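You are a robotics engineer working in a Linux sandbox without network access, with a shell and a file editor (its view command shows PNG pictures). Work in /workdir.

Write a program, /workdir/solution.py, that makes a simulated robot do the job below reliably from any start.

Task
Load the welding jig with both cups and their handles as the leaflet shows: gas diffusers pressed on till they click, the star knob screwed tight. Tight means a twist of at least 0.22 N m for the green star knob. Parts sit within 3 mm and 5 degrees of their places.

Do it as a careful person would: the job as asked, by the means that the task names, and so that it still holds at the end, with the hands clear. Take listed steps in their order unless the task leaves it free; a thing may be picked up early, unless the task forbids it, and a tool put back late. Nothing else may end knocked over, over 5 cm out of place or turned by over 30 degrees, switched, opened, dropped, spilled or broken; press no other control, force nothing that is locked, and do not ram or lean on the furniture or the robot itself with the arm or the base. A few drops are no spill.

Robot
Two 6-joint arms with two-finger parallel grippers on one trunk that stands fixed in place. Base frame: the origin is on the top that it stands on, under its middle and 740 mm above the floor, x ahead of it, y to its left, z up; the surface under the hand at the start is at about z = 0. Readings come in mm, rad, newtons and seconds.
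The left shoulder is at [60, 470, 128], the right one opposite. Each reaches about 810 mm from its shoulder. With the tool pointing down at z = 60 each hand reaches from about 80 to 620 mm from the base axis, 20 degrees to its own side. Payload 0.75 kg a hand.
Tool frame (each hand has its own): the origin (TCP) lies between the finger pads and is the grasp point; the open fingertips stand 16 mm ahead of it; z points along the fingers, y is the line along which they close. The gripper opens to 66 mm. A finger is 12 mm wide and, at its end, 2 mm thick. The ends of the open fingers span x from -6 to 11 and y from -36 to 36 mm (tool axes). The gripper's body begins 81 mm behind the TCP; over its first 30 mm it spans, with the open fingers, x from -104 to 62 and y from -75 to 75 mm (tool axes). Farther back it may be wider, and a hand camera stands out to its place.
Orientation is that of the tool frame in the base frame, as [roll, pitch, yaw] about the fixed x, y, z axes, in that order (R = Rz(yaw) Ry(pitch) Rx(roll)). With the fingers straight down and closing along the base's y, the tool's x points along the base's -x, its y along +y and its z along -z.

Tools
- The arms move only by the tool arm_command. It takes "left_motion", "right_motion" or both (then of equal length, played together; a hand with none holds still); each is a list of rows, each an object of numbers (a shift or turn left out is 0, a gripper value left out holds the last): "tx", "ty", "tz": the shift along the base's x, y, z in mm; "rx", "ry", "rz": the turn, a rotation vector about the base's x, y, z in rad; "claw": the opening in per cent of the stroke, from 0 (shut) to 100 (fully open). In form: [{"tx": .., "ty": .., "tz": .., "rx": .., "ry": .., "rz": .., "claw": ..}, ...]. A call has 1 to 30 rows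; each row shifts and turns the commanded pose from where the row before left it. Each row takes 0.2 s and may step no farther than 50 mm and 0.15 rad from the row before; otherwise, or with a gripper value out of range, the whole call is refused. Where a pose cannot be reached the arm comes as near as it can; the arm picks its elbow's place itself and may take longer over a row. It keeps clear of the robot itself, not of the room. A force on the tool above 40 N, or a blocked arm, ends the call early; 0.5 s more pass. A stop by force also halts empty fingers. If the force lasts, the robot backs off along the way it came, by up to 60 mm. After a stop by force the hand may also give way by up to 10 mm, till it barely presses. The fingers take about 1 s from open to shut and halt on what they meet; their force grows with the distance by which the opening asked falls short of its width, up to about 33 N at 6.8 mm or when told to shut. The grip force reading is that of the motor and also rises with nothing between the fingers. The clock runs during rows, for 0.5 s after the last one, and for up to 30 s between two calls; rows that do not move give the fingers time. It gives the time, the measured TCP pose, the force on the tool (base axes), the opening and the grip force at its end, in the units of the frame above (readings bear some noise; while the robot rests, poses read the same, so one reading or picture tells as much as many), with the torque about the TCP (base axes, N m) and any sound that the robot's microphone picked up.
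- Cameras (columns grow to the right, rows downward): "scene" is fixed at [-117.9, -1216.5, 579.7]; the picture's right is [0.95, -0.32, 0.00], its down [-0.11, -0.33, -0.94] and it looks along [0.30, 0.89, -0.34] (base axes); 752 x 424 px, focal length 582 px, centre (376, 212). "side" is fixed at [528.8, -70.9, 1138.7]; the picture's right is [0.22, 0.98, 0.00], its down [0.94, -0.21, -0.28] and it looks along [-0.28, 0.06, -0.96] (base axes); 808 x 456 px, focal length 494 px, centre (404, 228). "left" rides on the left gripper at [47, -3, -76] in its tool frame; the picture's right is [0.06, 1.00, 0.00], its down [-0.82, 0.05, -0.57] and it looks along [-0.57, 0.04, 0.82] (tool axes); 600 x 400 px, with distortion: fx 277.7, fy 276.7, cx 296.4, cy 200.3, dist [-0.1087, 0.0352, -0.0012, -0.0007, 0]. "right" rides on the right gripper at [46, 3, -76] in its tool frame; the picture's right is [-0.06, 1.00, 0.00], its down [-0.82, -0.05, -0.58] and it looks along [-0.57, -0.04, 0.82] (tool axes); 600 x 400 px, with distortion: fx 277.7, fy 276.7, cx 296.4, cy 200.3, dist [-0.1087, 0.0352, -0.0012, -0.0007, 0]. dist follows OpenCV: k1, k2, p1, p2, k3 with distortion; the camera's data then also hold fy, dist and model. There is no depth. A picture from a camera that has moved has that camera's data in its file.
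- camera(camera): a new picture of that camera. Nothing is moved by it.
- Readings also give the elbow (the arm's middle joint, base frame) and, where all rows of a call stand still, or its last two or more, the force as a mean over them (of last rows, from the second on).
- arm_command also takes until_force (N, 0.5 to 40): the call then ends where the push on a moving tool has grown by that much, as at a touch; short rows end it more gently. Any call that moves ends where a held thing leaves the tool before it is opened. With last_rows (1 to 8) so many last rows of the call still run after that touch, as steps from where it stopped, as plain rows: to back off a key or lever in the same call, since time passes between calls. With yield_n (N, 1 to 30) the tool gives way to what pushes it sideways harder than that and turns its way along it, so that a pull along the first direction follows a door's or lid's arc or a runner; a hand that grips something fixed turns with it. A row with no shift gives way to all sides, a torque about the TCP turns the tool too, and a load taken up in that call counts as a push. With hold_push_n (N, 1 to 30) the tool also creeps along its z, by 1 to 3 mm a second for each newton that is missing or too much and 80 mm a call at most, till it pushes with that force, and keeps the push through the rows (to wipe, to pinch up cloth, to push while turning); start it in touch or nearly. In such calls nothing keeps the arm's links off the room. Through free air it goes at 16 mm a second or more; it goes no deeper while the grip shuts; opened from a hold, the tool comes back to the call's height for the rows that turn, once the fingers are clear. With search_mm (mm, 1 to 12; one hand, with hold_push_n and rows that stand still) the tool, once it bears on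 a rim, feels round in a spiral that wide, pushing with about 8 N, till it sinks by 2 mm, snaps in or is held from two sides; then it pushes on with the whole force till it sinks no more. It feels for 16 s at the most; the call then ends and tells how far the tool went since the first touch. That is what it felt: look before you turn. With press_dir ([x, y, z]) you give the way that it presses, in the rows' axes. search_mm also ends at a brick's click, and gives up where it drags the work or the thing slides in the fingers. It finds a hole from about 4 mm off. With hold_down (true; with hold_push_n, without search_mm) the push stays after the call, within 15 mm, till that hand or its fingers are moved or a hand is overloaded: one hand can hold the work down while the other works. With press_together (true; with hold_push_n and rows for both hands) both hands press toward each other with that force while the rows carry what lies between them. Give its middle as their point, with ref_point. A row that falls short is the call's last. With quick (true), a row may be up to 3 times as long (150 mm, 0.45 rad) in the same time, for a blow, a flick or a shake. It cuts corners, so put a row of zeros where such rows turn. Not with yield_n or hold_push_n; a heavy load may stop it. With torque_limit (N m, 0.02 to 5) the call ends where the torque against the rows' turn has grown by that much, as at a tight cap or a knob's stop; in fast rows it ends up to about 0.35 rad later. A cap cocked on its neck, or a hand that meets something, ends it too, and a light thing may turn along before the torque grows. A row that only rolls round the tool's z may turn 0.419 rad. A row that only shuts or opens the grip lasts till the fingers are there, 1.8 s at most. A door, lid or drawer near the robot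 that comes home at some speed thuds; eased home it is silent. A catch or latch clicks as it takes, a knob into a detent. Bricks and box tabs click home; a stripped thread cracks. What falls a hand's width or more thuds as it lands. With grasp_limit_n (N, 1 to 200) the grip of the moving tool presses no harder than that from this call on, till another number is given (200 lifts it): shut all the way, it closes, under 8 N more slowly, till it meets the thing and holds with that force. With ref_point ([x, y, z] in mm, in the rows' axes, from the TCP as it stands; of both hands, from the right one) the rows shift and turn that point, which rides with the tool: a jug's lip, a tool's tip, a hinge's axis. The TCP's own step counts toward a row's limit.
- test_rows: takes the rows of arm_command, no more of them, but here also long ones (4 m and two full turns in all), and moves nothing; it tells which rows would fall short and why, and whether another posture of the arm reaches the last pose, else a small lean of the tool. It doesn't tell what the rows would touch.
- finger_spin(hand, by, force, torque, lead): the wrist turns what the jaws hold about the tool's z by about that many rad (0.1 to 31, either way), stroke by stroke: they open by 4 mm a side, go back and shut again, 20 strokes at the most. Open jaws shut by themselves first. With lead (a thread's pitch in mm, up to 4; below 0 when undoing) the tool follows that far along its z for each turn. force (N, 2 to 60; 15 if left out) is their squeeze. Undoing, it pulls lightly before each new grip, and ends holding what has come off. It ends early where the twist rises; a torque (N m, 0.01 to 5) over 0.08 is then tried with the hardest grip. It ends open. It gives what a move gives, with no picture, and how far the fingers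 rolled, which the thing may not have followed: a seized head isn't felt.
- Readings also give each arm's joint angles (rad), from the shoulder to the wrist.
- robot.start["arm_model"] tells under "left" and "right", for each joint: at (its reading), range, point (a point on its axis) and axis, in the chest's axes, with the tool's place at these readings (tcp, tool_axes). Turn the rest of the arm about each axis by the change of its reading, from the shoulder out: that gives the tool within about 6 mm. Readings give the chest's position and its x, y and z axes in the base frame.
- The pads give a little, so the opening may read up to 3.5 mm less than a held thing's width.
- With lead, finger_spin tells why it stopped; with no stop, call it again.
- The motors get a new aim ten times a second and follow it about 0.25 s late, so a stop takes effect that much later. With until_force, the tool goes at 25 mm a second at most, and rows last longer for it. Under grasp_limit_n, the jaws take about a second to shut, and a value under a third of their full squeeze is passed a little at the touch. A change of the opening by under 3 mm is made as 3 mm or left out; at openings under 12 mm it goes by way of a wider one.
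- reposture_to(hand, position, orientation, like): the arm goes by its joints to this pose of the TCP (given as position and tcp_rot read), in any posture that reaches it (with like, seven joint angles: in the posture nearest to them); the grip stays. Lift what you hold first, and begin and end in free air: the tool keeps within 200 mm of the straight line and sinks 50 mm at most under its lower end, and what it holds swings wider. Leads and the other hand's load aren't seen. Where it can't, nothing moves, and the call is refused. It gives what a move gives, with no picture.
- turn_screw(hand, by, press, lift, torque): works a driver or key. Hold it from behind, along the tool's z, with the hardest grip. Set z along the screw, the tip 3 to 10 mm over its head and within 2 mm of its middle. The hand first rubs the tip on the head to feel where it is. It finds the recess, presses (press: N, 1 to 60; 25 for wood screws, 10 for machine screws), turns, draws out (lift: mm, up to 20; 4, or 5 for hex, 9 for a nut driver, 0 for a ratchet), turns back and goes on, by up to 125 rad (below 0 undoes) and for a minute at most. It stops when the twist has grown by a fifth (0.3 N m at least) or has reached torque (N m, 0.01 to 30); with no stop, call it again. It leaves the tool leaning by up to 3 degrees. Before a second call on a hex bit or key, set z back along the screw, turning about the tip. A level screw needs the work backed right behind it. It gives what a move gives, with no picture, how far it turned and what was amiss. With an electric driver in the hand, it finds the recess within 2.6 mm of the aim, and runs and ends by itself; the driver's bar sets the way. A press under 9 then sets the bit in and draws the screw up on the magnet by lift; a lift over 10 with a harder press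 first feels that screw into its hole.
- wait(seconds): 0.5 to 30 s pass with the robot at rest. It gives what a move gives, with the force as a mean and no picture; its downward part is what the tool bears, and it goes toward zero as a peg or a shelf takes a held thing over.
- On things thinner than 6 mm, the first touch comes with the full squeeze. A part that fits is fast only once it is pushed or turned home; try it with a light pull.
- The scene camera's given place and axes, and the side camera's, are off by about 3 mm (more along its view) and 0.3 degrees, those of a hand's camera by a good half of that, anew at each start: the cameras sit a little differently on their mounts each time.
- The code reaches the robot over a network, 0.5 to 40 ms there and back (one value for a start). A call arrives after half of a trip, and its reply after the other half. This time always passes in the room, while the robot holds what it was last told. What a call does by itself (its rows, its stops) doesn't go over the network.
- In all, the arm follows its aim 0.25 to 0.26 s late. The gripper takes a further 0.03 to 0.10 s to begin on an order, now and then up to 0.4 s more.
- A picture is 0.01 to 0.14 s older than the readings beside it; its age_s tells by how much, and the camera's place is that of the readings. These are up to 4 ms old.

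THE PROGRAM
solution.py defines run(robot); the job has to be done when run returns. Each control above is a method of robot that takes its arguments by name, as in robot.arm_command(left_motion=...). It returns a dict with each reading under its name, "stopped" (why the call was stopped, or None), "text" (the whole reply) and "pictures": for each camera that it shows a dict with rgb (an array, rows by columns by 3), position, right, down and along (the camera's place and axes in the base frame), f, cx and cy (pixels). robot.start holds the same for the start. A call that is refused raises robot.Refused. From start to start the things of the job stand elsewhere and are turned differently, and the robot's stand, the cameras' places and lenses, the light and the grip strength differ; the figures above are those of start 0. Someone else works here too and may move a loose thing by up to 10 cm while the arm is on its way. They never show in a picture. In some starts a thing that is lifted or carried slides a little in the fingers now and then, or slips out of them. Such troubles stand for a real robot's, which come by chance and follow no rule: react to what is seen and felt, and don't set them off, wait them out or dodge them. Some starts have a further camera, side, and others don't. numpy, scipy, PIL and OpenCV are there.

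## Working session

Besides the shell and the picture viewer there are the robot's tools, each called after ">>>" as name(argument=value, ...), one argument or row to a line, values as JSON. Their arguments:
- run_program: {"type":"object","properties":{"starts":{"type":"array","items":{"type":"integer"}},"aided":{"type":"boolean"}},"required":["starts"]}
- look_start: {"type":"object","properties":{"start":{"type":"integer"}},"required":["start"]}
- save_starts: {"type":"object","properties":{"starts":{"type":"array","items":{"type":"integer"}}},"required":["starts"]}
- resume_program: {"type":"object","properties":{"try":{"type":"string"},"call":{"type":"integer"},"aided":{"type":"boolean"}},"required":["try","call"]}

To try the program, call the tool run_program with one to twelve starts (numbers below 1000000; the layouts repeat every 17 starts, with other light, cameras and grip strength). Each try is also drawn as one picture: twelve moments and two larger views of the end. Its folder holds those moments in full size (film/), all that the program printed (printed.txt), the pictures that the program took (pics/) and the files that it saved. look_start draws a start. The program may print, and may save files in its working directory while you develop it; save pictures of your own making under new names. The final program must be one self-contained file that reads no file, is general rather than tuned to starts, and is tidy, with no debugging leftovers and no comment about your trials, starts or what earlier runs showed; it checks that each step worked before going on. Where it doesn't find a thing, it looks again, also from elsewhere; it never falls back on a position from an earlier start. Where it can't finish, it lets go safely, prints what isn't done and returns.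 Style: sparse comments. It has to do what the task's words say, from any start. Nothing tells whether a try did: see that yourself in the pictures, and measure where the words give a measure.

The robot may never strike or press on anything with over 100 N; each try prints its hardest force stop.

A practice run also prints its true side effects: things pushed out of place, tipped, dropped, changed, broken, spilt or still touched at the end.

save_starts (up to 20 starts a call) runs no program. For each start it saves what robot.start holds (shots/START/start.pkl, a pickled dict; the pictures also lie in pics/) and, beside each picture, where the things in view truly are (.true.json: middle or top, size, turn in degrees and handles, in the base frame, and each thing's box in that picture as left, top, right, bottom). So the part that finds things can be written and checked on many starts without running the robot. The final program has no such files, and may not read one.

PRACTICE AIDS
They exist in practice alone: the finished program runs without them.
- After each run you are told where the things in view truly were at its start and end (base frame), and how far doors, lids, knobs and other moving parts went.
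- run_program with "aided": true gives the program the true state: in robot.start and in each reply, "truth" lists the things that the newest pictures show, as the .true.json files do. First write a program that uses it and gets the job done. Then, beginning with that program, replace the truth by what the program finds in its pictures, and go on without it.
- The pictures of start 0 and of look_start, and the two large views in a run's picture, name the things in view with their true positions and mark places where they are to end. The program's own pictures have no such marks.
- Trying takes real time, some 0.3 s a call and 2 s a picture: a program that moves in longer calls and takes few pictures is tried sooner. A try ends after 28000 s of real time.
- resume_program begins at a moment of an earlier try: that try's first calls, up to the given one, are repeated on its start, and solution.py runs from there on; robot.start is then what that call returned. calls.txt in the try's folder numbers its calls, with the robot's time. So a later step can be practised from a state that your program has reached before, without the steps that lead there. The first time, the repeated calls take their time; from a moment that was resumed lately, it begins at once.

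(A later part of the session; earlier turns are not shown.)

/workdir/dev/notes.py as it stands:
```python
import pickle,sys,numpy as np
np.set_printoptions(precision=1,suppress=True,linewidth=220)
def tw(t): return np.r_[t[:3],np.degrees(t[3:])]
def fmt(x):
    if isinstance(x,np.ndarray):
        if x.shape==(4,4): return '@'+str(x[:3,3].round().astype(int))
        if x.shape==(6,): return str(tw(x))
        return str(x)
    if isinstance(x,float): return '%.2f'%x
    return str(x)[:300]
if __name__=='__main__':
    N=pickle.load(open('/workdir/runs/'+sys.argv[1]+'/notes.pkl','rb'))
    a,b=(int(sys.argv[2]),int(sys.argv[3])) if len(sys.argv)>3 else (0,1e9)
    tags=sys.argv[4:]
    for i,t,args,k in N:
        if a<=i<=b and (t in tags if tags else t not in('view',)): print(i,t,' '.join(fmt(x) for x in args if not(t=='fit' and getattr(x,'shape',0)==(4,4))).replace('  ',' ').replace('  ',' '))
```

>>> run_program(
  starts=[87,88,89,92,97,98,103,104],
)

```text
start 87: the program ran to its end; ended at 853 s after 766 calls; force stops 0; side effects: none; picture: runs/043_start87/film.png
truly, at the start (base frame, mm): copper nest middle [57.0, 179.0, 9.0], turned 48.0 degrees; blue handle block middle [84.0, 336.0, 23.0], turned 50.0 degrees; small steel cup middle [204.0, 275.0, 31.0], turned -83.0 degrees; small cup handle middle [306.0, 184.0, 6.0], turned 52.0 degrees; red pressure disc middle [373.0, 395.0, 16.0], turned -9.0 degrees; copper nest middle [29.0, -327.0, 9.0], turned 87.0 degrees; blue handle block middle [401.0, 12.0, 23.0], turned -25.0 degrees; small steel cup middle [493.0, -369.0, 31.0], turned -87.0 degrees; small cup handle middle [337.0, -317.0, 6.0], turned -99.0 degrees; red pressure disc middle [264.0, -391.0, 16.0],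 turned -27.0 degrees; grey clamp bar middle [165.0, -244.0, 6.0], turned -112.0 degrees; brass collar middle [90.0, 7.0, 6.0], turned -107.0 degrees; gas diffuser middle [376.0, 230.0, 27.0], turned 136.0 degrees; gas diffuser middle [250.0, -194.0, 27.0], turned -76.0 degrees; green star knob middle [393.0, -110.0, 12.0], turned 101.0 degrees; leaflet middle [549.0, 81.0, 133.0], turned -93.0 degrees
truly, at the end (base frame, mm): copper nest middle [210.0, 60.0, 25.0], turned -177.0 degrees; blue handle block middle [210.0, -105.0, 39.0], turned -90.0 degrees; small steel cup middle [209.0, 60.0, 57.0], turned -128.0 degrees; small cup handle middle [209.0, 98.0, 60.0], turned 90.0 degrees; red pressure disc middle [209.0, 60.0, 98.0], turned -69.0 degrees; copper nest middle [210.0, -60.0, 25.0], turned -63.0 degrees; blue handle block middle [210.0, 105.0, 39.0], turned 89.0 degrees; small steel cup middle [210.0, -60.0, 57.0], turned -13.0 degrees; small cup handle middle [210.0, -98.0, 60.0], turned -92.0 degrees; red pressure disc middle [210.0, -60.0, 98.0], turned 18.0 degrees; grey clamp bar middle [209.0, 0.0, 104.0], turned -90.0 degrees; brass collar middle [210.0, 0.0, 116.0], turned -31.0 degrees; gas diffuser middle [253.0, 100.0, 48.0], turned -153.0 degrees; gas diffuser middle [253.0, -100.0, 48.0], turned -152.0 degrees; green star knob middle [210.0, 0.0, 134.0], turned -6.0 degrees; espresso mug middle [565.0, 573.0, 31.0], turned 110.0 degrees
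the gas diffuser has slid in the fingers
All parts are seated.
The star knob is tight.

start 88: the program ran to its end; ended at 793 s after 515 calls; force stops 0; side effects: none; picture: runs/043_start88/film.png
truly, at the start (base frame, mm): copper nest middle [487.0, 350.0, 9.0], turned 32.0 degrees; blue handle block middle [385.0, 162.0, 23.0], turned -170.0 degrees; small steel cup middle [407.0, 504.0, 31.0], turned 118.0 degrees; small cup handle middle [300.0, 195.0, 6.0], turned 91.0 degrees; red pressure disc middle [210.0, 246.0, 16.0], turned 68.0 degrees; copper nest middle [377.0, 42.0, 9.0], turned 74.0 degrees; blue handle block middle [321.0, -193.0, 23.0], turned 142.0 degrees; small steel cup middle [266.0, -272.0, 31.0], turned 168.0 degrees; small cup handle middle [364.0, -318.0, 6.0], turned -80.0 degrees; red pressure disc middle [257.0, -400.0, 16.0], turned -100.0 degrees; grey clamp bar middle [113.0, 223.0, 6.0], turned 63.0 degrees; brass collar middle [369.0, 365.0, 6.0], turned -97.0 degrees; gas diffuser middle [451.0, 95.0, 27.0], turned 95.0 degrees; gas diffuser middle [424.0, -223.0, 27.0], turned -46.0 degrees; green star knob middle [495.0, -336.0, 12.0], turned 46.0 degrees; leaflet middle [619.0, -19.0, 133.0], turned -81.0 degrees
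truly, at the end (base frame, mm): copper nest middle [260.0, 60.0, 25.0], turned 92.0 degrees; blue handle block middle [260.0, 105.0, 39.0], turned 90.0 degrees; small steel cup middle [260.0, 60.0, 57.0], turned 29.0 degrees; small cup handle middle [259.0, 98.0, 60.0], turned 89.0 degrees; red pressure disc middle [260.0, 60.0, 98.0], turned 53.0 degrees; copper nest middle [260.0, -60.0, 25.0], turned 74.0 degrees; blue handle block middle [260.0, -105.0, 39.0], turned -89.0 degrees; small steel cup middle [260.0, -60.0, 57.0], turned -146.0 degrees; small cup handle middle [260.0, -98.0, 60.0], turned -92.0 degrees; red pressure disc middle [260.0, -59.0, 98.0], turned -56.0 degrees; grey clamp bar middle [260.0, 0.0, 104.0], turned 90.0 degrees; brass collar middle [260.0, 0.0, 116.0], turned -156.0 degrees; gas diffuser middle [303.0, 100.0, 48.0], turned -26.0 degrees; gas diffuser middle [303.0, -100.0, 48.0], turned -90.0 degrees; green star knob middle [260.0, 0.0, 134.0], turned -8.0 degrees; espresso mug middle [615.0, 573.0, 31.0], turned 110.0 degrees
All parts are seated.
The star knob is tight.

start 89: the program ran to its end; ended at 816 s after 601 calls; force stops 0; side effects: none; picture: runs/043_start89/film.png
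truly, at the start (base frame, mm): copper nest middle [202.0, 460.0, 9.0], turned -9.0 degrees; blue handle block middle [431.0, -71.0, 23.0], turned -46.0 degrees; small steel cup middle [287.0, 284.0, 31.0], turned -149.0 degrees; small cup handle middle [305.0, 360.0, 6.0], turned 115.0 degrees; red pressure disc middle [466.0, 166.0, 16.0], turned 4.0 degrees; copper nest middle [261.0, -222.0, 9.0], turned 78.0 degrees; blue handle block middle [267.0, -364.0, 23.0], turned -1.0 degrees; small steel cup middle [122.0, -175.0, 31.0], turned 49.0 degrees; small cup handle middle [342.0, -169.0, 6.0], turned -103.0 degrees; red pressure disc middle [412.0, -158.0, 16.0], turned -82.0 degrees; grey clamp bar middle [405.0, 50.0, 6.0], turned -88.0 degrees; brass collar middle [438.0, 227.0, 6.0], turned -148.0 degrees; gas diffuser middle [112.0, 194.0, 27.0], turned -149.0 degrees; gas diffuser middle [185.0, -186.0, 27.0], turned 93.0 degrees; green star knob middle [91.0, -278.0, 12.0], turned -149.0 degrees; leaflet middle [612.0, 62.0, 133.0], turned -91.0 degrees
truly, at the end (base frame, mm): copper nest middle [260.0, 110.0, 25.0], turned 36.0 degrees; blue handle block middle [260.0, 155.0, 39.0], turned 90.0 degrees; small steel cup middle [260.0, 109.0, 57.0], turned 166.0 degrees; small cup handle middle [260.0, 148.0, 60.0], turned 92.0 degrees; red pressure disc middle [260.0, 110.0, 98.0], turned -11.0 degrees; copper nest middle [260.0, -10.0, 25.0], turned -23.0 degrees; blue handle block middle [260.0, -55.0, 39.0], turned -90.0 degrees; small steel cup middle [260.0, -10.0, 57.0], turned 65.0 degrees; small cup handle middle [259.0, -49.0, 60.0], turned -90.0 degrees; red pressure disc middle [260.0, -10.0, 98.0], turned 8.0 degrees; grey clamp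 bar middle [259.0, 51.0, 104.0], turned -90.0 degrees; brass collar middle [260.0, 50.0, 116.0], turned 167.0 degrees; gas diffuser middle [303.0, 150.0, 48.0], turned -60.0 degrees; gas diffuser middle [303.0, -50.0, 48.0], turned 62.0 degrees; green star knob middle [260.0, 50.0, 134.0], turned 174.0 degrees; espresso mug middle [623.0, 407.0, 31.0], turned -75.0 degrees
the copper nest does not lie where it did
All parts are seated.
The star knob is tight.

start 92: the program ran to its end; ended at 806 s after 627 calls; force stops 0; side effects: none; picture: runs/043_start92/film.png
truly, at the start (base frame, mm): copper nest middle [285.0, 424.0, 9.0], turned 45.0 degrees; blue handle block middle [366.0, 147.0, 23.0], turned -55.0 degrees; small steel cup middle [358.0, 292.0, 31.0], turned -64.0 degrees; small cup handle middle [481.0, 157.0, 6.0], turned 82.0 degrees; red pressure disc middle [560.0, 240.0, 16.0], turned -5.0 degrees; copper nest middle [321.0, -286.0, 9.0], turned -161.0 degrees; blue handle block middle [572.0, -389.0, 23.0], turned 161.0 degrees; small steel cup middle [197.0, -447.0, 31.0], turned 96.0 degrees; small cup handle middle [423.0, -316.0, 6.0], turned -92.0 degrees; red pressure disc middle [170.0, -308.0, 16.0], turned 11.0 degrees; grey clamp bar middle [480.0, -21.0, 6.0], turned -81.0 degrees; brass collar middle [293.0, 231.0, 6.0], turned -27.0 degrees; gas diffuser middle [115.0, 2.0, 27.0], turned -15.0 degrees; gas diffuser middle [131.0, -192.0, 27.0], turned -82.0 degrees; green star knob middle [558.0, -445.0, 12.0], turned -2.0 degrees; leaflet middle [649.0, -47.0, 133.0], turned -85.0 degrees
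truly, at the end (base frame, mm): copper nest middle [310.0, 10.0, 25.0], turned 105.0 degrees; small steel cup middle [310.0, 10.0, 57.0], turned -154.0 degrees; small cup handle middle [310.0, -148.0, 60.0], turned -92.0 degrees; red pressure disc middle [310.0, 9.0, 98.0], turned -50.0 degrees; copper nest middle [310.0, -110.0, 25.0], turned 124.0 degrees; blue handle block middle [310.0, -155.0, 39.0], turned -90.0 degrees; small steel cup middle [310.0, -109.0, 57.0], turned 170.0 degrees; small cup handle middle [310.0, 48.0, 60.0], turned 92.0 degrees; red pressure disc middle [310.0, -110.0, 98.0], turned 11.0 degrees; grey clamp bar middle [309.0, -51.0, 104.0], turned -90.0 degrees; brass collar middle [310.0, -50.0, 116.0], turned -12.0 degrees; gas diffuser middle [353.0, 50.0, 48.0], turned 60.0 degrees; gas diffuser middle [353.0, -150.0, 48.0], turned -172.0 degrees; green star knob middle [310.0, -50.0, 134.0], turned -17.0 degrees
All parts are seated.
The star knob is tight.

start 97: the program ran to its end; ended at 807 s after 719 calls; force stops 0; side effects: none; picture: runs/043_start97/film.png
truly, at the start (base frame, mm): copper nest middle [305.0, 166.0, 9.0], turned 31.0 degrees; blue handle block middle [333.0, 316.0, 23.0], turned 121.0 degrees; small steel cup middle [188.0, 262.0, 31.0], turned 125.0 degrees; small cup handle middle [504.0, 188.0, 6.0], turned 114.0 degrees; red pressure disc middle [178.0, 390.0, 16.0], turned 112.0 degrees; copper nest middle [464.0, -365.0, 9.0], turned -45.0 degrees; blue handle block middle [259.0, -362.0, 23.0], turned -59.0 degrees; small steel cup middle [198.0, -487.0, 31.0], turned -30.0 degrees; small cup handle middle [345.0, -366.0, 6.0], turned -83.0 degrees; red pressure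 disc middle [105.0, -218.0, 16.0], turned 169.0 degrees; grey clamp bar middle [411.0, -137.0, 6.0], turned -115.0 degrees; brass collar middle [102.0, 57.0, 6.0], turned 144.0 degrees; gas diffuser middle [614.0, 226.0, 27.0], turned -74.0 degrees; gas diffuser middle [393.0, -401.0, 27.0], turned 164.0 degrees; green star knob middle [257.0, -287.0, 12.0], turned 124.0 degrees; leaflet middle [616.0, -96.0, 133.0], turned -88.0 degrees
truly, at the end (base frame, mm): copper nest middle [260.0, 10.0, 25.0], turned 121.0 degrees; blue handle block middle [260.0, 56.0, 39.0], turned 90.0 degrees; small steel cup middle [260.0, 10.0, 57.0], turned 97.0 degrees; small cup handle middle [260.0, 49.0, 60.0], turned 90.0 degrees; red pressure disc middle [260.0, 10.0, 98.0], turned -173.0 degrees; copper nest middle [260.0, -110.0, 25.0], turned -91.0 degrees; blue handle block middle [260.0, -155.0, 39.0], turned -90.0 degrees; small steel cup middle [260.0, -110.0, 57.0], turned 60.0 degrees; small cup handle middle [260.0, -148.0, 60.0], turned -90.0 degrees; red pressure disc middle [260.0, -110.0, 98.0], turned 155.0 degrees; grey clamp bar middle [260.0, -51.0, 104.0], turned -90.0 degrees; brass collar middle [260.0, -50.0, 116.0], turned 144.0 degrees; gas diffuser middle [303.0, 50.0, 48.0], turned 120.0 degrees; gas diffuser middle [303.0, -150.0, 48.0], turned 134.0 degrees; green star knob middle [260.0, -50.0, 134.0], turned 46.0 degrees; espresso mug middle [615.0, 523.0, 31.0], turned 110.0 degrees
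All parts are seated.
The star knob is tight.

start 98: the program ran to its end; ended at 875 s after 616 calls; force stops 0; side effects: none; picture: runs/043_start98/film.png
truly, at the start (base frame, mm): copper nest middle [367.0, 250.0, 9.0], turned -49.0 degrees; blue handle block middle [520.0, 169.0, 23.0], turned 179.0 degrees; small steel cup middle [321.0, 93.0, 31.0], turned -24.0 degrees; small cup handle middle [330.0, 173.0, 6.0], turned 72.0 degrees; red pressure disc middle [202.0, 133.0, 16.0], turned -75.0 degrees; copper nest middle [423.0, -198.0, 9.0], turned -75.0 degrees; blue handle block middle [225.0, -524.0, 23.0], turned 86.0 degrees; small steel cup middle [427.0, -326.0, 31.0], turned 175.0 degrees; small cup handle middle [405.0, -411.0, 6.0], turned -91.0 degrees; red pressure disc middle [390.0, -517.0, 16.0], turned -14.0 degrees; grey clamp bar middle [489.0, 48.0, 6.0], turned -91.0 degrees; brass collar middle [436.0, 36.0, 6.0], turned 40.0 degrees; gas diffuser middle [116.0, 257.0, 27.0], turned 80.0 degrees; gas diffuser middle [209.0, -609.0, 27.0], turned -45.0 degrees; green star knob middle [508.0, -410.0, 12.0], turned 51.0 degrees; leaflet middle [650.0, -245.0, 133.0], turned -90.0 degrees
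truly, at the end (base frame, mm): copper nest middle [310.0, -90.0, 25.0], turned 146.0 degrees; blue handle block middle [310.0, -44.0, 39.0], turned 90.0 degrees; small steel cup middle [311.0, -209.0, 57.0], turned 8.0 degrees; small cup handle middle [310.0, -51.0, 60.0], turned 91.0 degrees; red pressure disc middle [311.0, -209.0, 98.0], turned -105.0 degrees; copper nest middle [310.0, -210.0, 25.0], turned -149.0 degrees; blue handle block middle [310.0, -256.0, 39.0], turned -90.0 degrees; small steel cup middle [310.0, -90.0, 57.0], turned 70.0 degrees; small cup handle middle [309.0, -248.0, 60.0], turned -91.0 degrees; red pressure disc middle [310.0, -90.0, 98.0], turned 61.0 degrees; grey clamp bar middle [311.0, -150.0, 104.0], turned 90.0 degrees; brass collar middle [310.0, -150.0, 116.0], turned 42.0 degrees; gas diffuser middle [353.0, -50.0, 48.0], turned -130.0 degrees; gas diffuser middle [353.0, -250.0, 48.0], turned -15.0 degrees; green star knob middle [310.0, -150.0, 134.0], turned -15.0 degrees
All parts are seated.
The star knob is tight.

start 103: the program ran to its end; ended at 877 s after 587 calls; force stops 0; side effects: none; picture: runs/043_start103/film.png
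truly, at the start (base frame, mm): copper nest middle [459.0, -107.0, 9.0], turned 170.0 degrees; blue handle block middle [466.0, 53.0, 23.0], turned 176.0 degrees; small steel cup middle [440.0, 259.0, 31.0], turned 15.0 degrees; small cup handle middle [326.0, 258.0, 6.0], turned 52.0 degrees; red pressure disc middle [356.0, 177.0, 16.0], turned 76.0 degrees; copper nest middle [494.0, -577.0, 9.0], turned -57.0 degrees; blue handle block middle [432.0, -183.0, 23.0], turned 11.0 degrees; small steel cup middle [568.0, -371.0, 31.0], turned 14.0 degrees; small cup handle middle [409.0, -328.0, 6.0], turned -123.0 degrees; red pressure disc middle [494.0, -454.0, 16.0], turned -77.0 degrees; grey clamp bar middle [186.0, -318.0, 6.0], turned -144.0 degrees; brass collar middle [265.0, 215.0, 6.0], turned -30.0 degrees; gas diffuser middle [280.0, 93.0, 27.0], turned 0.0 degrees; gas diffuser middle [411.0, -473.0, 27.0], turned 173.0 degrees; green star knob middle [231.0, -427.0, 12.0], turned 100.0 degrees; leaflet middle [638.0, -91.0, 133.0], turned -97.0 degrees
truly, at the end (base frame, mm): copper nest middle [310.0, -40.0, 25.0], turned 20.0 degrees; blue handle block middle [310.0, 6.0, 39.0], turned 90.0 degrees; small steel cup middle [309.0, -40.0, 57.0], turned 133.0 degrees; small cup handle middle [310.0, -1.0, 60.0], turned 91.0 degrees; red pressure disc middle [310.0, -40.0, 98.0], turned 63.0 degrees; copper nest middle [310.0, -160.0, 25.0], turned -87.0 degrees; blue handle block middle [310.0, -205.0, 39.0], turned -90.0 degrees; small steel cup middle [310.0, -160.0, 57.0], turned -151.0 degrees; small cup handle middle [310.0, -198.0, 60.0], turned -92.0 degrees; red pressure disc middle [310.0, -160.0, 98.0], turned -32.0 degrees; grey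 clamp bar middle [310.0, -100.0, 104.0], turned -90.0 degrees; brass collar middle [310.0, -100.0, 116.0], turned -15.0 degrees; gas diffuser middle [353.0, 0.0, 48.0], turned 59.0 degrees; gas diffuser middle [353.0, -200.0, 48.0], turned 157.0 degrees; green star knob middle [310.0, -100.0, 134.0], turned 98.0 degrees
the gas diffuser has slid in the fingers
the right arm stopped: stopped in row 5 (right hand): the held thing left the tool; the commanded pose is now the measured one
the green star knob does not lie where it did
All parts are seated.
The star knob is tight.

start 104: the program ran to its end; ended at 852 s after 758 calls; force stops 0; side effects: none; picture: runs/043_start104/film.png
truly, at the start (base frame, mm): copper nest middle [57.0, 179.0, 9.0], turned 48.0 degrees; blue handle block middle [84.0, 336.0, 23.0], turned 50.0 degrees; small steel cup middle [204.0, 275.0, 31.0], turned -83.0 degrees; small cup handle middle [306.0, 184.0, 6.0], turned 52.0 degrees; red pressure disc middle [373.0, 395.0, 16.0], turned -9.0 degrees; copper nest middle [29.0, -327.0, 9.0], turned 87.0 degrees; blue handle block middle [401.0, 12.0, 23.0], turned -25.0 degrees; small steel cup middle [493.0, -370.0, 31.0], turned -87.0 degrees; small cup handle middle [337.0, -318.0, 6.0], turned -99.0 degrees; red pressure disc middle [264.0, -391.0, 16.0], turned -27.0 degrees; grey clamp bar middle [165.0, -244.0, 6.0], turned -112.0 degrees; brass collar middle [90.0, 7.0, 6.0], turned -107.0 degrees; gas diffuser middle [376.0, 230.0, 27.0], turned 136.0 degrees; gas diffuser middle [250.0, -194.0, 27.0], turned -76.0 degrees; green star knob middle [393.0, -110.0, 12.0], turned 101.0 degrees; leaflet middle [549.0, 81.0, 133.0], turned -93.0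 degrees
truly, at the end (base frame, mm): copper nest middle [210.0, 60.0, 25.0], turned -177.0 degrees; blue handle block middle [210.0, -105.0, 39.0], turned -90.0 degrees; small steel cup middle [210.0, 60.0, 57.0], turned -129.0 degrees; small cup handle middle [209.0, 99.0, 60.0], turned 89.0 degrees; red pressure disc middle [210.0, 60.0, 98.0], turned -69.0 degrees; copper nest middle [210.0, -60.0, 25.0], turned -63.0 degrees; blue handle block middle [210.0, 105.0, 39.0], turned 89.0 degrees; small steel cup middle [210.0, -60.0, 57.0], turned -11.0 degrees; small cup handle middle [210.0, -99.0, 60.0], turned -92.0 degrees; red pressure disc middle [210.0, -60.0, 98.0], turned 17.0 degrees; grey clamp bar middle [210.0, 1.0, 104.0], turned -90.0 degrees; brass collar middle [210.0, 0.0, 116.0], turned -31.0 degrees; gas diffuser middle [253.0, 100.0, 48.0], turned -164.0 degrees; gas diffuser middle [253.0, -100.0, 48.0], turned -150.0 degrees; green star knob middle [210.0, 0.0, 134.0], turned 0.0 degrees; espresso mug middle [565.0, 573.0, 31.0], turned 110.0 degrees
All parts are seated.
The star knob is tight.
```

```bash
cd /workdir/dev; export OMP_NUM_THREADS=1; cat stats.py; python3 stats.py 043; python3 notes.py 043_start92 0 700 check | grep block; ls ../runs/043_start92/film | tail -4
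```

```text
import sys,glob,pickle,collections,numpy as np
from notes import fmt
runs=sorted(r for a in sys.argv[1:] for r in glob.glob('/workdir/runs/'+a+'*'))
S=collections.defaultdict(list)
for r in runs:
    N=pickle.load(open(r+'/notes.pkl','rb')); n=r.split('start')[-1]
    for k,(i,t,a,_) in enumerate(N):
        if t=='hover':
            f=max([x[2] for x in N[max(k-30,0):k] if x[0]==i and x[1]=='fit'],key=lambda a:a[1]); S['hover',f[0]].append((f[1],n,i))
        if t in('inhand','check'): S[t,a[0]].append((a[1],n,i))
for k in sorted(S):
    v=sorted(S[k]); print(k[0],k[1].split()[-1],len(v),'med %.2f'%v[len(v)//2][0],' '.join('%.2f(%s:%d)'%x for x in v[:5]))
C=collections.defaultdict(list)
for r in runs:
    for i,t,a,_ in pickle.load(open(r+'/notes.pkl','rb')):
        if t=='check': C[a[0]].append(a[2]*[1,1,1,57.3,57.3,57.3])
        if t=='grip': C['grip '+a[0]].append(np.r_[a[2][:3],a[1],0,0])
for k,v in C.items(): print(k,np.min(v,0),np.max(v,0))
check block 16 med 0.98 0.87(88:166) 0.90(104:254) 0.96(89:211) 0.96(103:161) 0.97(87:257)
check collar 8 med 0.78 0.68(98:546) 0.70(104:676) 0.74(103:451) 0.76(92:557) 0.78(87:684)
check nest 16 med 1.00 0.98(88:121) 0.99(87:222) 1.00(103:97) 1.00(103:119) 1.00(104:159)
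check handle 16 med 0.84 0.58(88:309) 0.62(98:378) 0.66(92:455) 0.66(92:406) 0.71(97:421)
check diffuser 16 med 0.91 0.74(103:239) 0.81(92:233) 0.83(88:200) 0.84(88:232) 0.86(104:464)
check knob 16 med 0.97 0.91(97:663) 0.93(92:578) 0.94(88:462) 0.95(87:708) 0.95(92:625)
check bar 8 med 0.91 0.84(92:533) 0.87(87:644) 0.87(98:520) 0.88(97:578) 0.91(88:415)
check disc 16 med 0.98 0.87(92:511) 0.87(103:385) 0.90(97:489) 0.91(92:487) 0.92(87:621)
check cup 16 med 0.86 0.70(88:254) 0.71(98:313) 0.72(98:291) 0.76(104:509) 0.77(97:283)
hover block 38 med 0.97 0.85(104:233) 0.87(104:359) 0.87(104:361) 0.88(104:235) 0.89(98:177)
hover collar 16 med 0.92 0.82(103:433) 0.84(97:621) 0.84(88:419) 0.86(89:491) 0.87(88:417)
hover nest 34 med 1.00 0.07(89:162) 0.84(98:98) 0.88(88:103) 0.95(88:105) 0.98(98:77)
hover handle 38 med 0.89 0.74(88:289) 0.76(98:360) 0.78(87:530) 0.78(88:287) 0.79(98:321)
hover diffuser 18 med 0.84 0.72(104:438) 0.78(92:210) 0.79(92:277) 0.80(89:290) 0.80(88:203)
hover knob 18 med 0.95 0.00(103:477) 0.86(92:560) 0.89(104:681) 0.91(89:533) 0.91(87:689)
hover bar 20 med 1.00 0.87(88:396) 0.91(88:394) 0.97(98:502) 0.97(97:559) 0.98(98:500)
hover disc 32 med 0.95 0.76(88:343) 0.80(87:580) 0.83(87:604) 0.84(92:470) 0.87(104:570)
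hover cup 32 med 0.94 0.82(87:482) 0.85(88:238) 0.86(104:470) 0.87(97:326) 0.88(97:268)
inhand block 70 med 0.89 0.70(98:155) 0.74(103:153) 0.76(98:148) 0.77(103:151) 0.77(97:130)
inhand collar 32 med 0.88 0.71(103:448) 0.72(87:681) 0.72(97:637) 0.72(92:554) 0.73(89:508)
inhand nest 64 med 0.99 0.89(88:112) 0.94(88:114) 0.95(88:118) 0.96(88:88) 0.98(92:90)
inhand handle 70 med 0.88 0.00(104:560) 0.41(87:570) 0.52(97:362) 0.66(103:328) 0.71(97:355)
inhand diffuser 66 med 0.77 0.60(92:219) 0.61(87:428) 0.63(92:223) 0.65(103:228) 0.66(92:282)
inhand knob 32 med 0.96 0.92(87:698) 0.93(92:571) 0.93(87:705) 0.93(97:651) 0.93(87:696)
inhand bar 35 med 0.94 0.81(92:530) 0.85(88:403) 0.86(92:524) 0.87(97:564) 0.89(92:522)
inhand disc 64 med 0.93 0.76(98:390) 0.76(103:382) 0.77(98:392) 0.77(97:480) 0.78(98:423)
inhand cup 64 med 0.86 0.58(98:310) 0.65(88:242) 0.70(98:288) 0.71(92:367) 0.72(89:348)
grip copper nest [-1.5 -1.  -1.3 57.   0.   0. ] [ 0.7  0.6  0.5 58.1  0.   0. ]
copper nest [-0.2 -0.4 -0.4 -0.2 -0.2 -0. ] [0.3 0.4 0.4 0.2 0.4 0. ]
grip blue handle block [-0.8 -0.8 -1.4 25.1  0.   0. ] [ 0.9  1.   0.8 29.6  0.   0. ]
blue handle block [-0.3 -0.6 -0.7 -0.3 -0.2 -0.3] [0.5 0.4 0.3 0.2 0.4 0.2]
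grip gas diffuser [-1.  -0.8 -1.2 17.   0.   0. ] [ 0.8  0.8  0.6 17.4  0.   0. ]
gas diffuser [-0.2 -0.1 -0.1 -0.2 -0.5 -0. ] [0.1 0.3 0.9 0.4 0.5 0. ]
grip steel cup [-0.8 -1.1 -1.3 48.3  0.   0. ] [ 1.   1.   0.8 49.2  0.   0. ]
steel cup [-0.3 -0.5 -1.1 -0.3 -0.4 -0. ] [0.9 0.7 0.2 1.3 0.3 0. ]
grip cup handle [-1.6 -1.1 -1.7  0.8  0.   0. ] [ 0.9  1.   1.1 36.9  0.   0. ]
cup handle [-0.4 -1.3 -0.1 -1.3 -1.1 -1.3] [ 0.2  1.   0.7  0.5 -0.   1.2]
grip red pressure disc [-1.3 -1.1 -1.3 12.7  0.   0. ] [ 1.   0.5  0.8 13.   0.   0. ]
red pressure disc [-0.4 -1.1 -2.2 -1.2 -0.4 -0. ] [ 1.6  0.8 -0.3  0.5  1.6  0.1]
grip grey clamp bar [-0.5 -0.6 -0.8 25.8  0.   0. ] [ 0.4  0.8  1.  26.   0.   0. ]
grey clamp bar [-0.8 -0.6 -1.  -0.7 -0.3 -0.4] [0.5 0.3 0.9 1.9 0.1 0.2]
grip brass collar [-0.8 -1.3 -1.2 20.4  0.   0. ] [ 0.6  1.1  0.3 21.1  0.   0. ]
brass collar [-0.5 -0.4 -1.2 -0.8 -0.4 -0. ] [-0.   0.8  0.4  0.3 -0.   0. ]
grip green star knob [-1.7 -0.7 -1.3 37.6  0.   0. ] [ 0.5  0.3  0.2 37.8  0.   0. ]
green star knob [-0.5 -0.5 -0.7 -0.2 -0.6 -4. ] [0.3 0.7 7.8 0.3 0.8 0.5]
142 check blue handle block 0.97 [ 0.2 -0.4 0. -0.2 0.4 -0.3]
167 check blue handle block 0.99 [ 0.2 0.4 -0.5 0. 0.1 0.2]
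08_403s.png
09_503s.png
10_662s.png
11_806s.png
```

View /workdir/runs/043_start92/film.png

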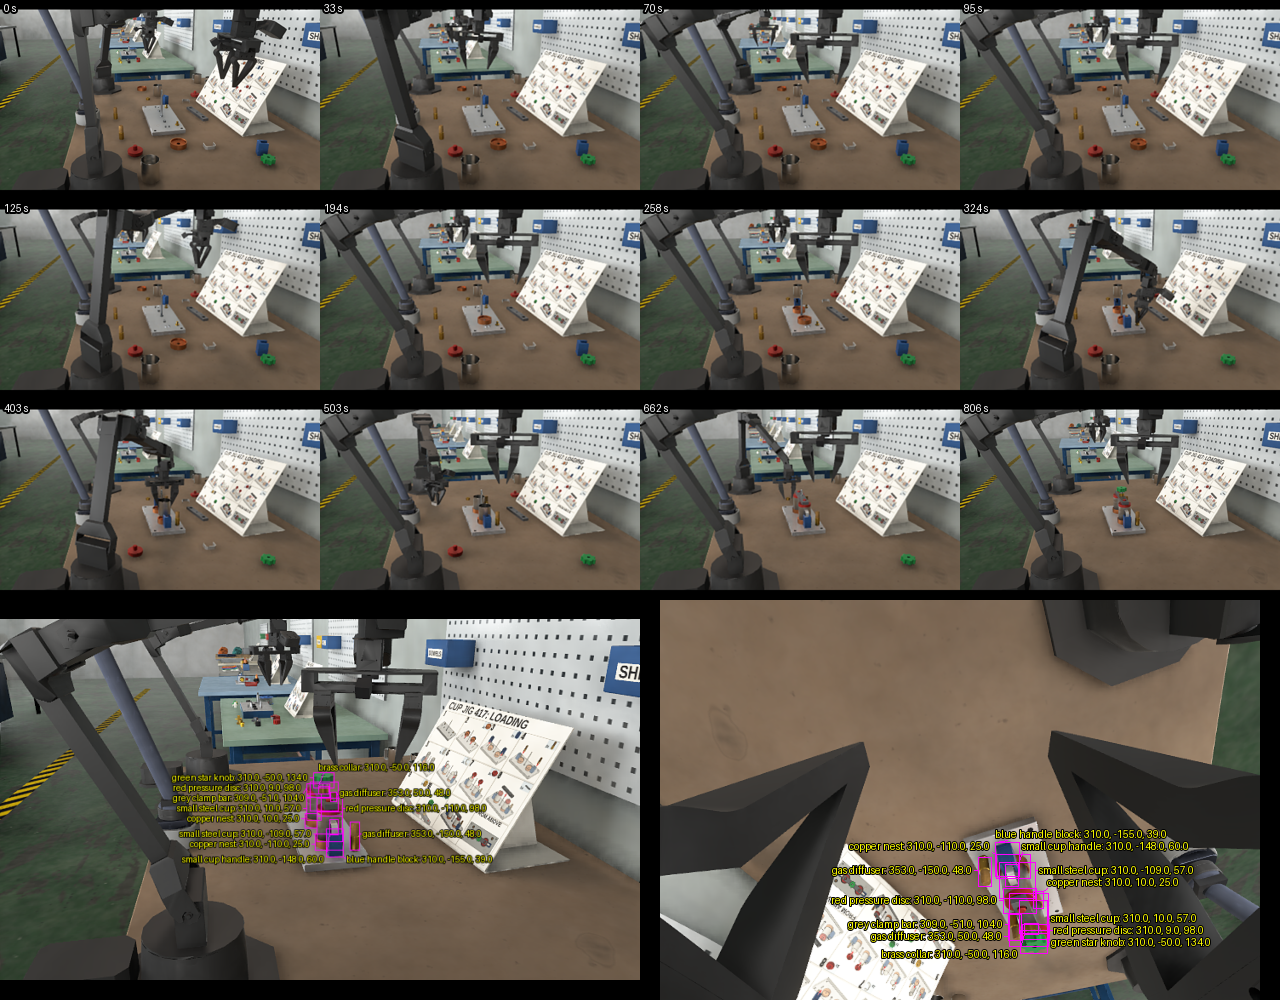

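```bash
cd /workdir/dev; export OMP_NUM_THREADS=1; python3 notes.py 043_start104 545 568 inhand over sink down check; python3 notes.py 043_start87 560 578 inhand over sink down check;  python3 notes.py 043_start97 350 368 inhand over sink down check; python3 show.py h 043_start104 557-565 043_start87 570 043_start97 362 043_start88 309
```

```text
552 inhand cup handle 0.90 [-0.7 0.3 -0.2 -0.2 0.2 -0.9] 1.30
554 inhand cup handle 0.73 [ 0.2 -0.2 -0.1 0.2 -0.2 0.1] 1.30
556 inhand cup handle 0.90 [ 0. 0.1 -0.4 0.2 -0.2 -0.3] 1.30
557 over [ 0. -0.2 23.3 0. 0.1 0. ]
558 sink 15.00 [-0.5 -0.2 14.9 -0.1 0.5 0.1]
559 sink 10.50 [-0.4 0.2 9.8 -0.2 0.4 0.1]
560 inhand cup handle 0.00 [0. 0. 0. 0. 0. 0.] 1.30
560 down [-0.4 0.2 9.8 -0.2 0.4 0.1]
564 check cup handle 0.97 [-0.2 -1.3 0.2 0.4 -0.3 -0.5]
561 inhand cup handle 0.84 [ 0.2 0. -0.1 0.1 0. -0. ] 1.10
563 inhand cup handle 0.95 [ 0. 0. -0.3 0.2 0.1 -0.2] 1.10
567 over [ 0.1 0.9 23.2 0. 0.1 0.2]
568 sink 15.00 [-0.5 0.4 15. 0. 0.3 0.1]
569 sink 10.50 [-0.9 -0.5 9.9 0.1 0.2 -0.1]
570 inhand cup handle 0.41 [17.3 -0.6 13.8 -0. -1.5 0.1] 1.10
570 down [ 0.6 -0.5 -12.2 0.2 -1.2 -0.2]
574 check cup handle 0.94 [-0.1 -0.9 0.3 0.4 -0. 0. ]
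353 inhand cup handle 0.85 [-0.4 -0.3 -0.1 -0. 0.1 1.4] 1.30
355 inhand cup handle 0.71 [ 0.1 -0. -0.3 -0.3 -0.4 0.6] 1.20
357 inhand cup handle 0.76 [ 0.1 -0. -0.2 -0.1 -0.2 0.1] 1.20
359 over [-0.4 0.3 22.8 -0.2 0.1 -0. ]
360 sink 15.00 [-0.3 -0.2 15. -0.1 0.1 -0.2]
361 sink 10.50 [-0.3 0.8 10.3 -0. 0.1 -0.1]
362 inhand cup handle 0.52 [19.6 0.9 16.2 -0.1 0.9 0.2] 1.20
362 down [ -0.6 0.8 -15.2 0.2 1. -0.2]
365 check cup handle 0.84 [-0.3 0.4 0.2 -0.2 -0.8 0.3]
```

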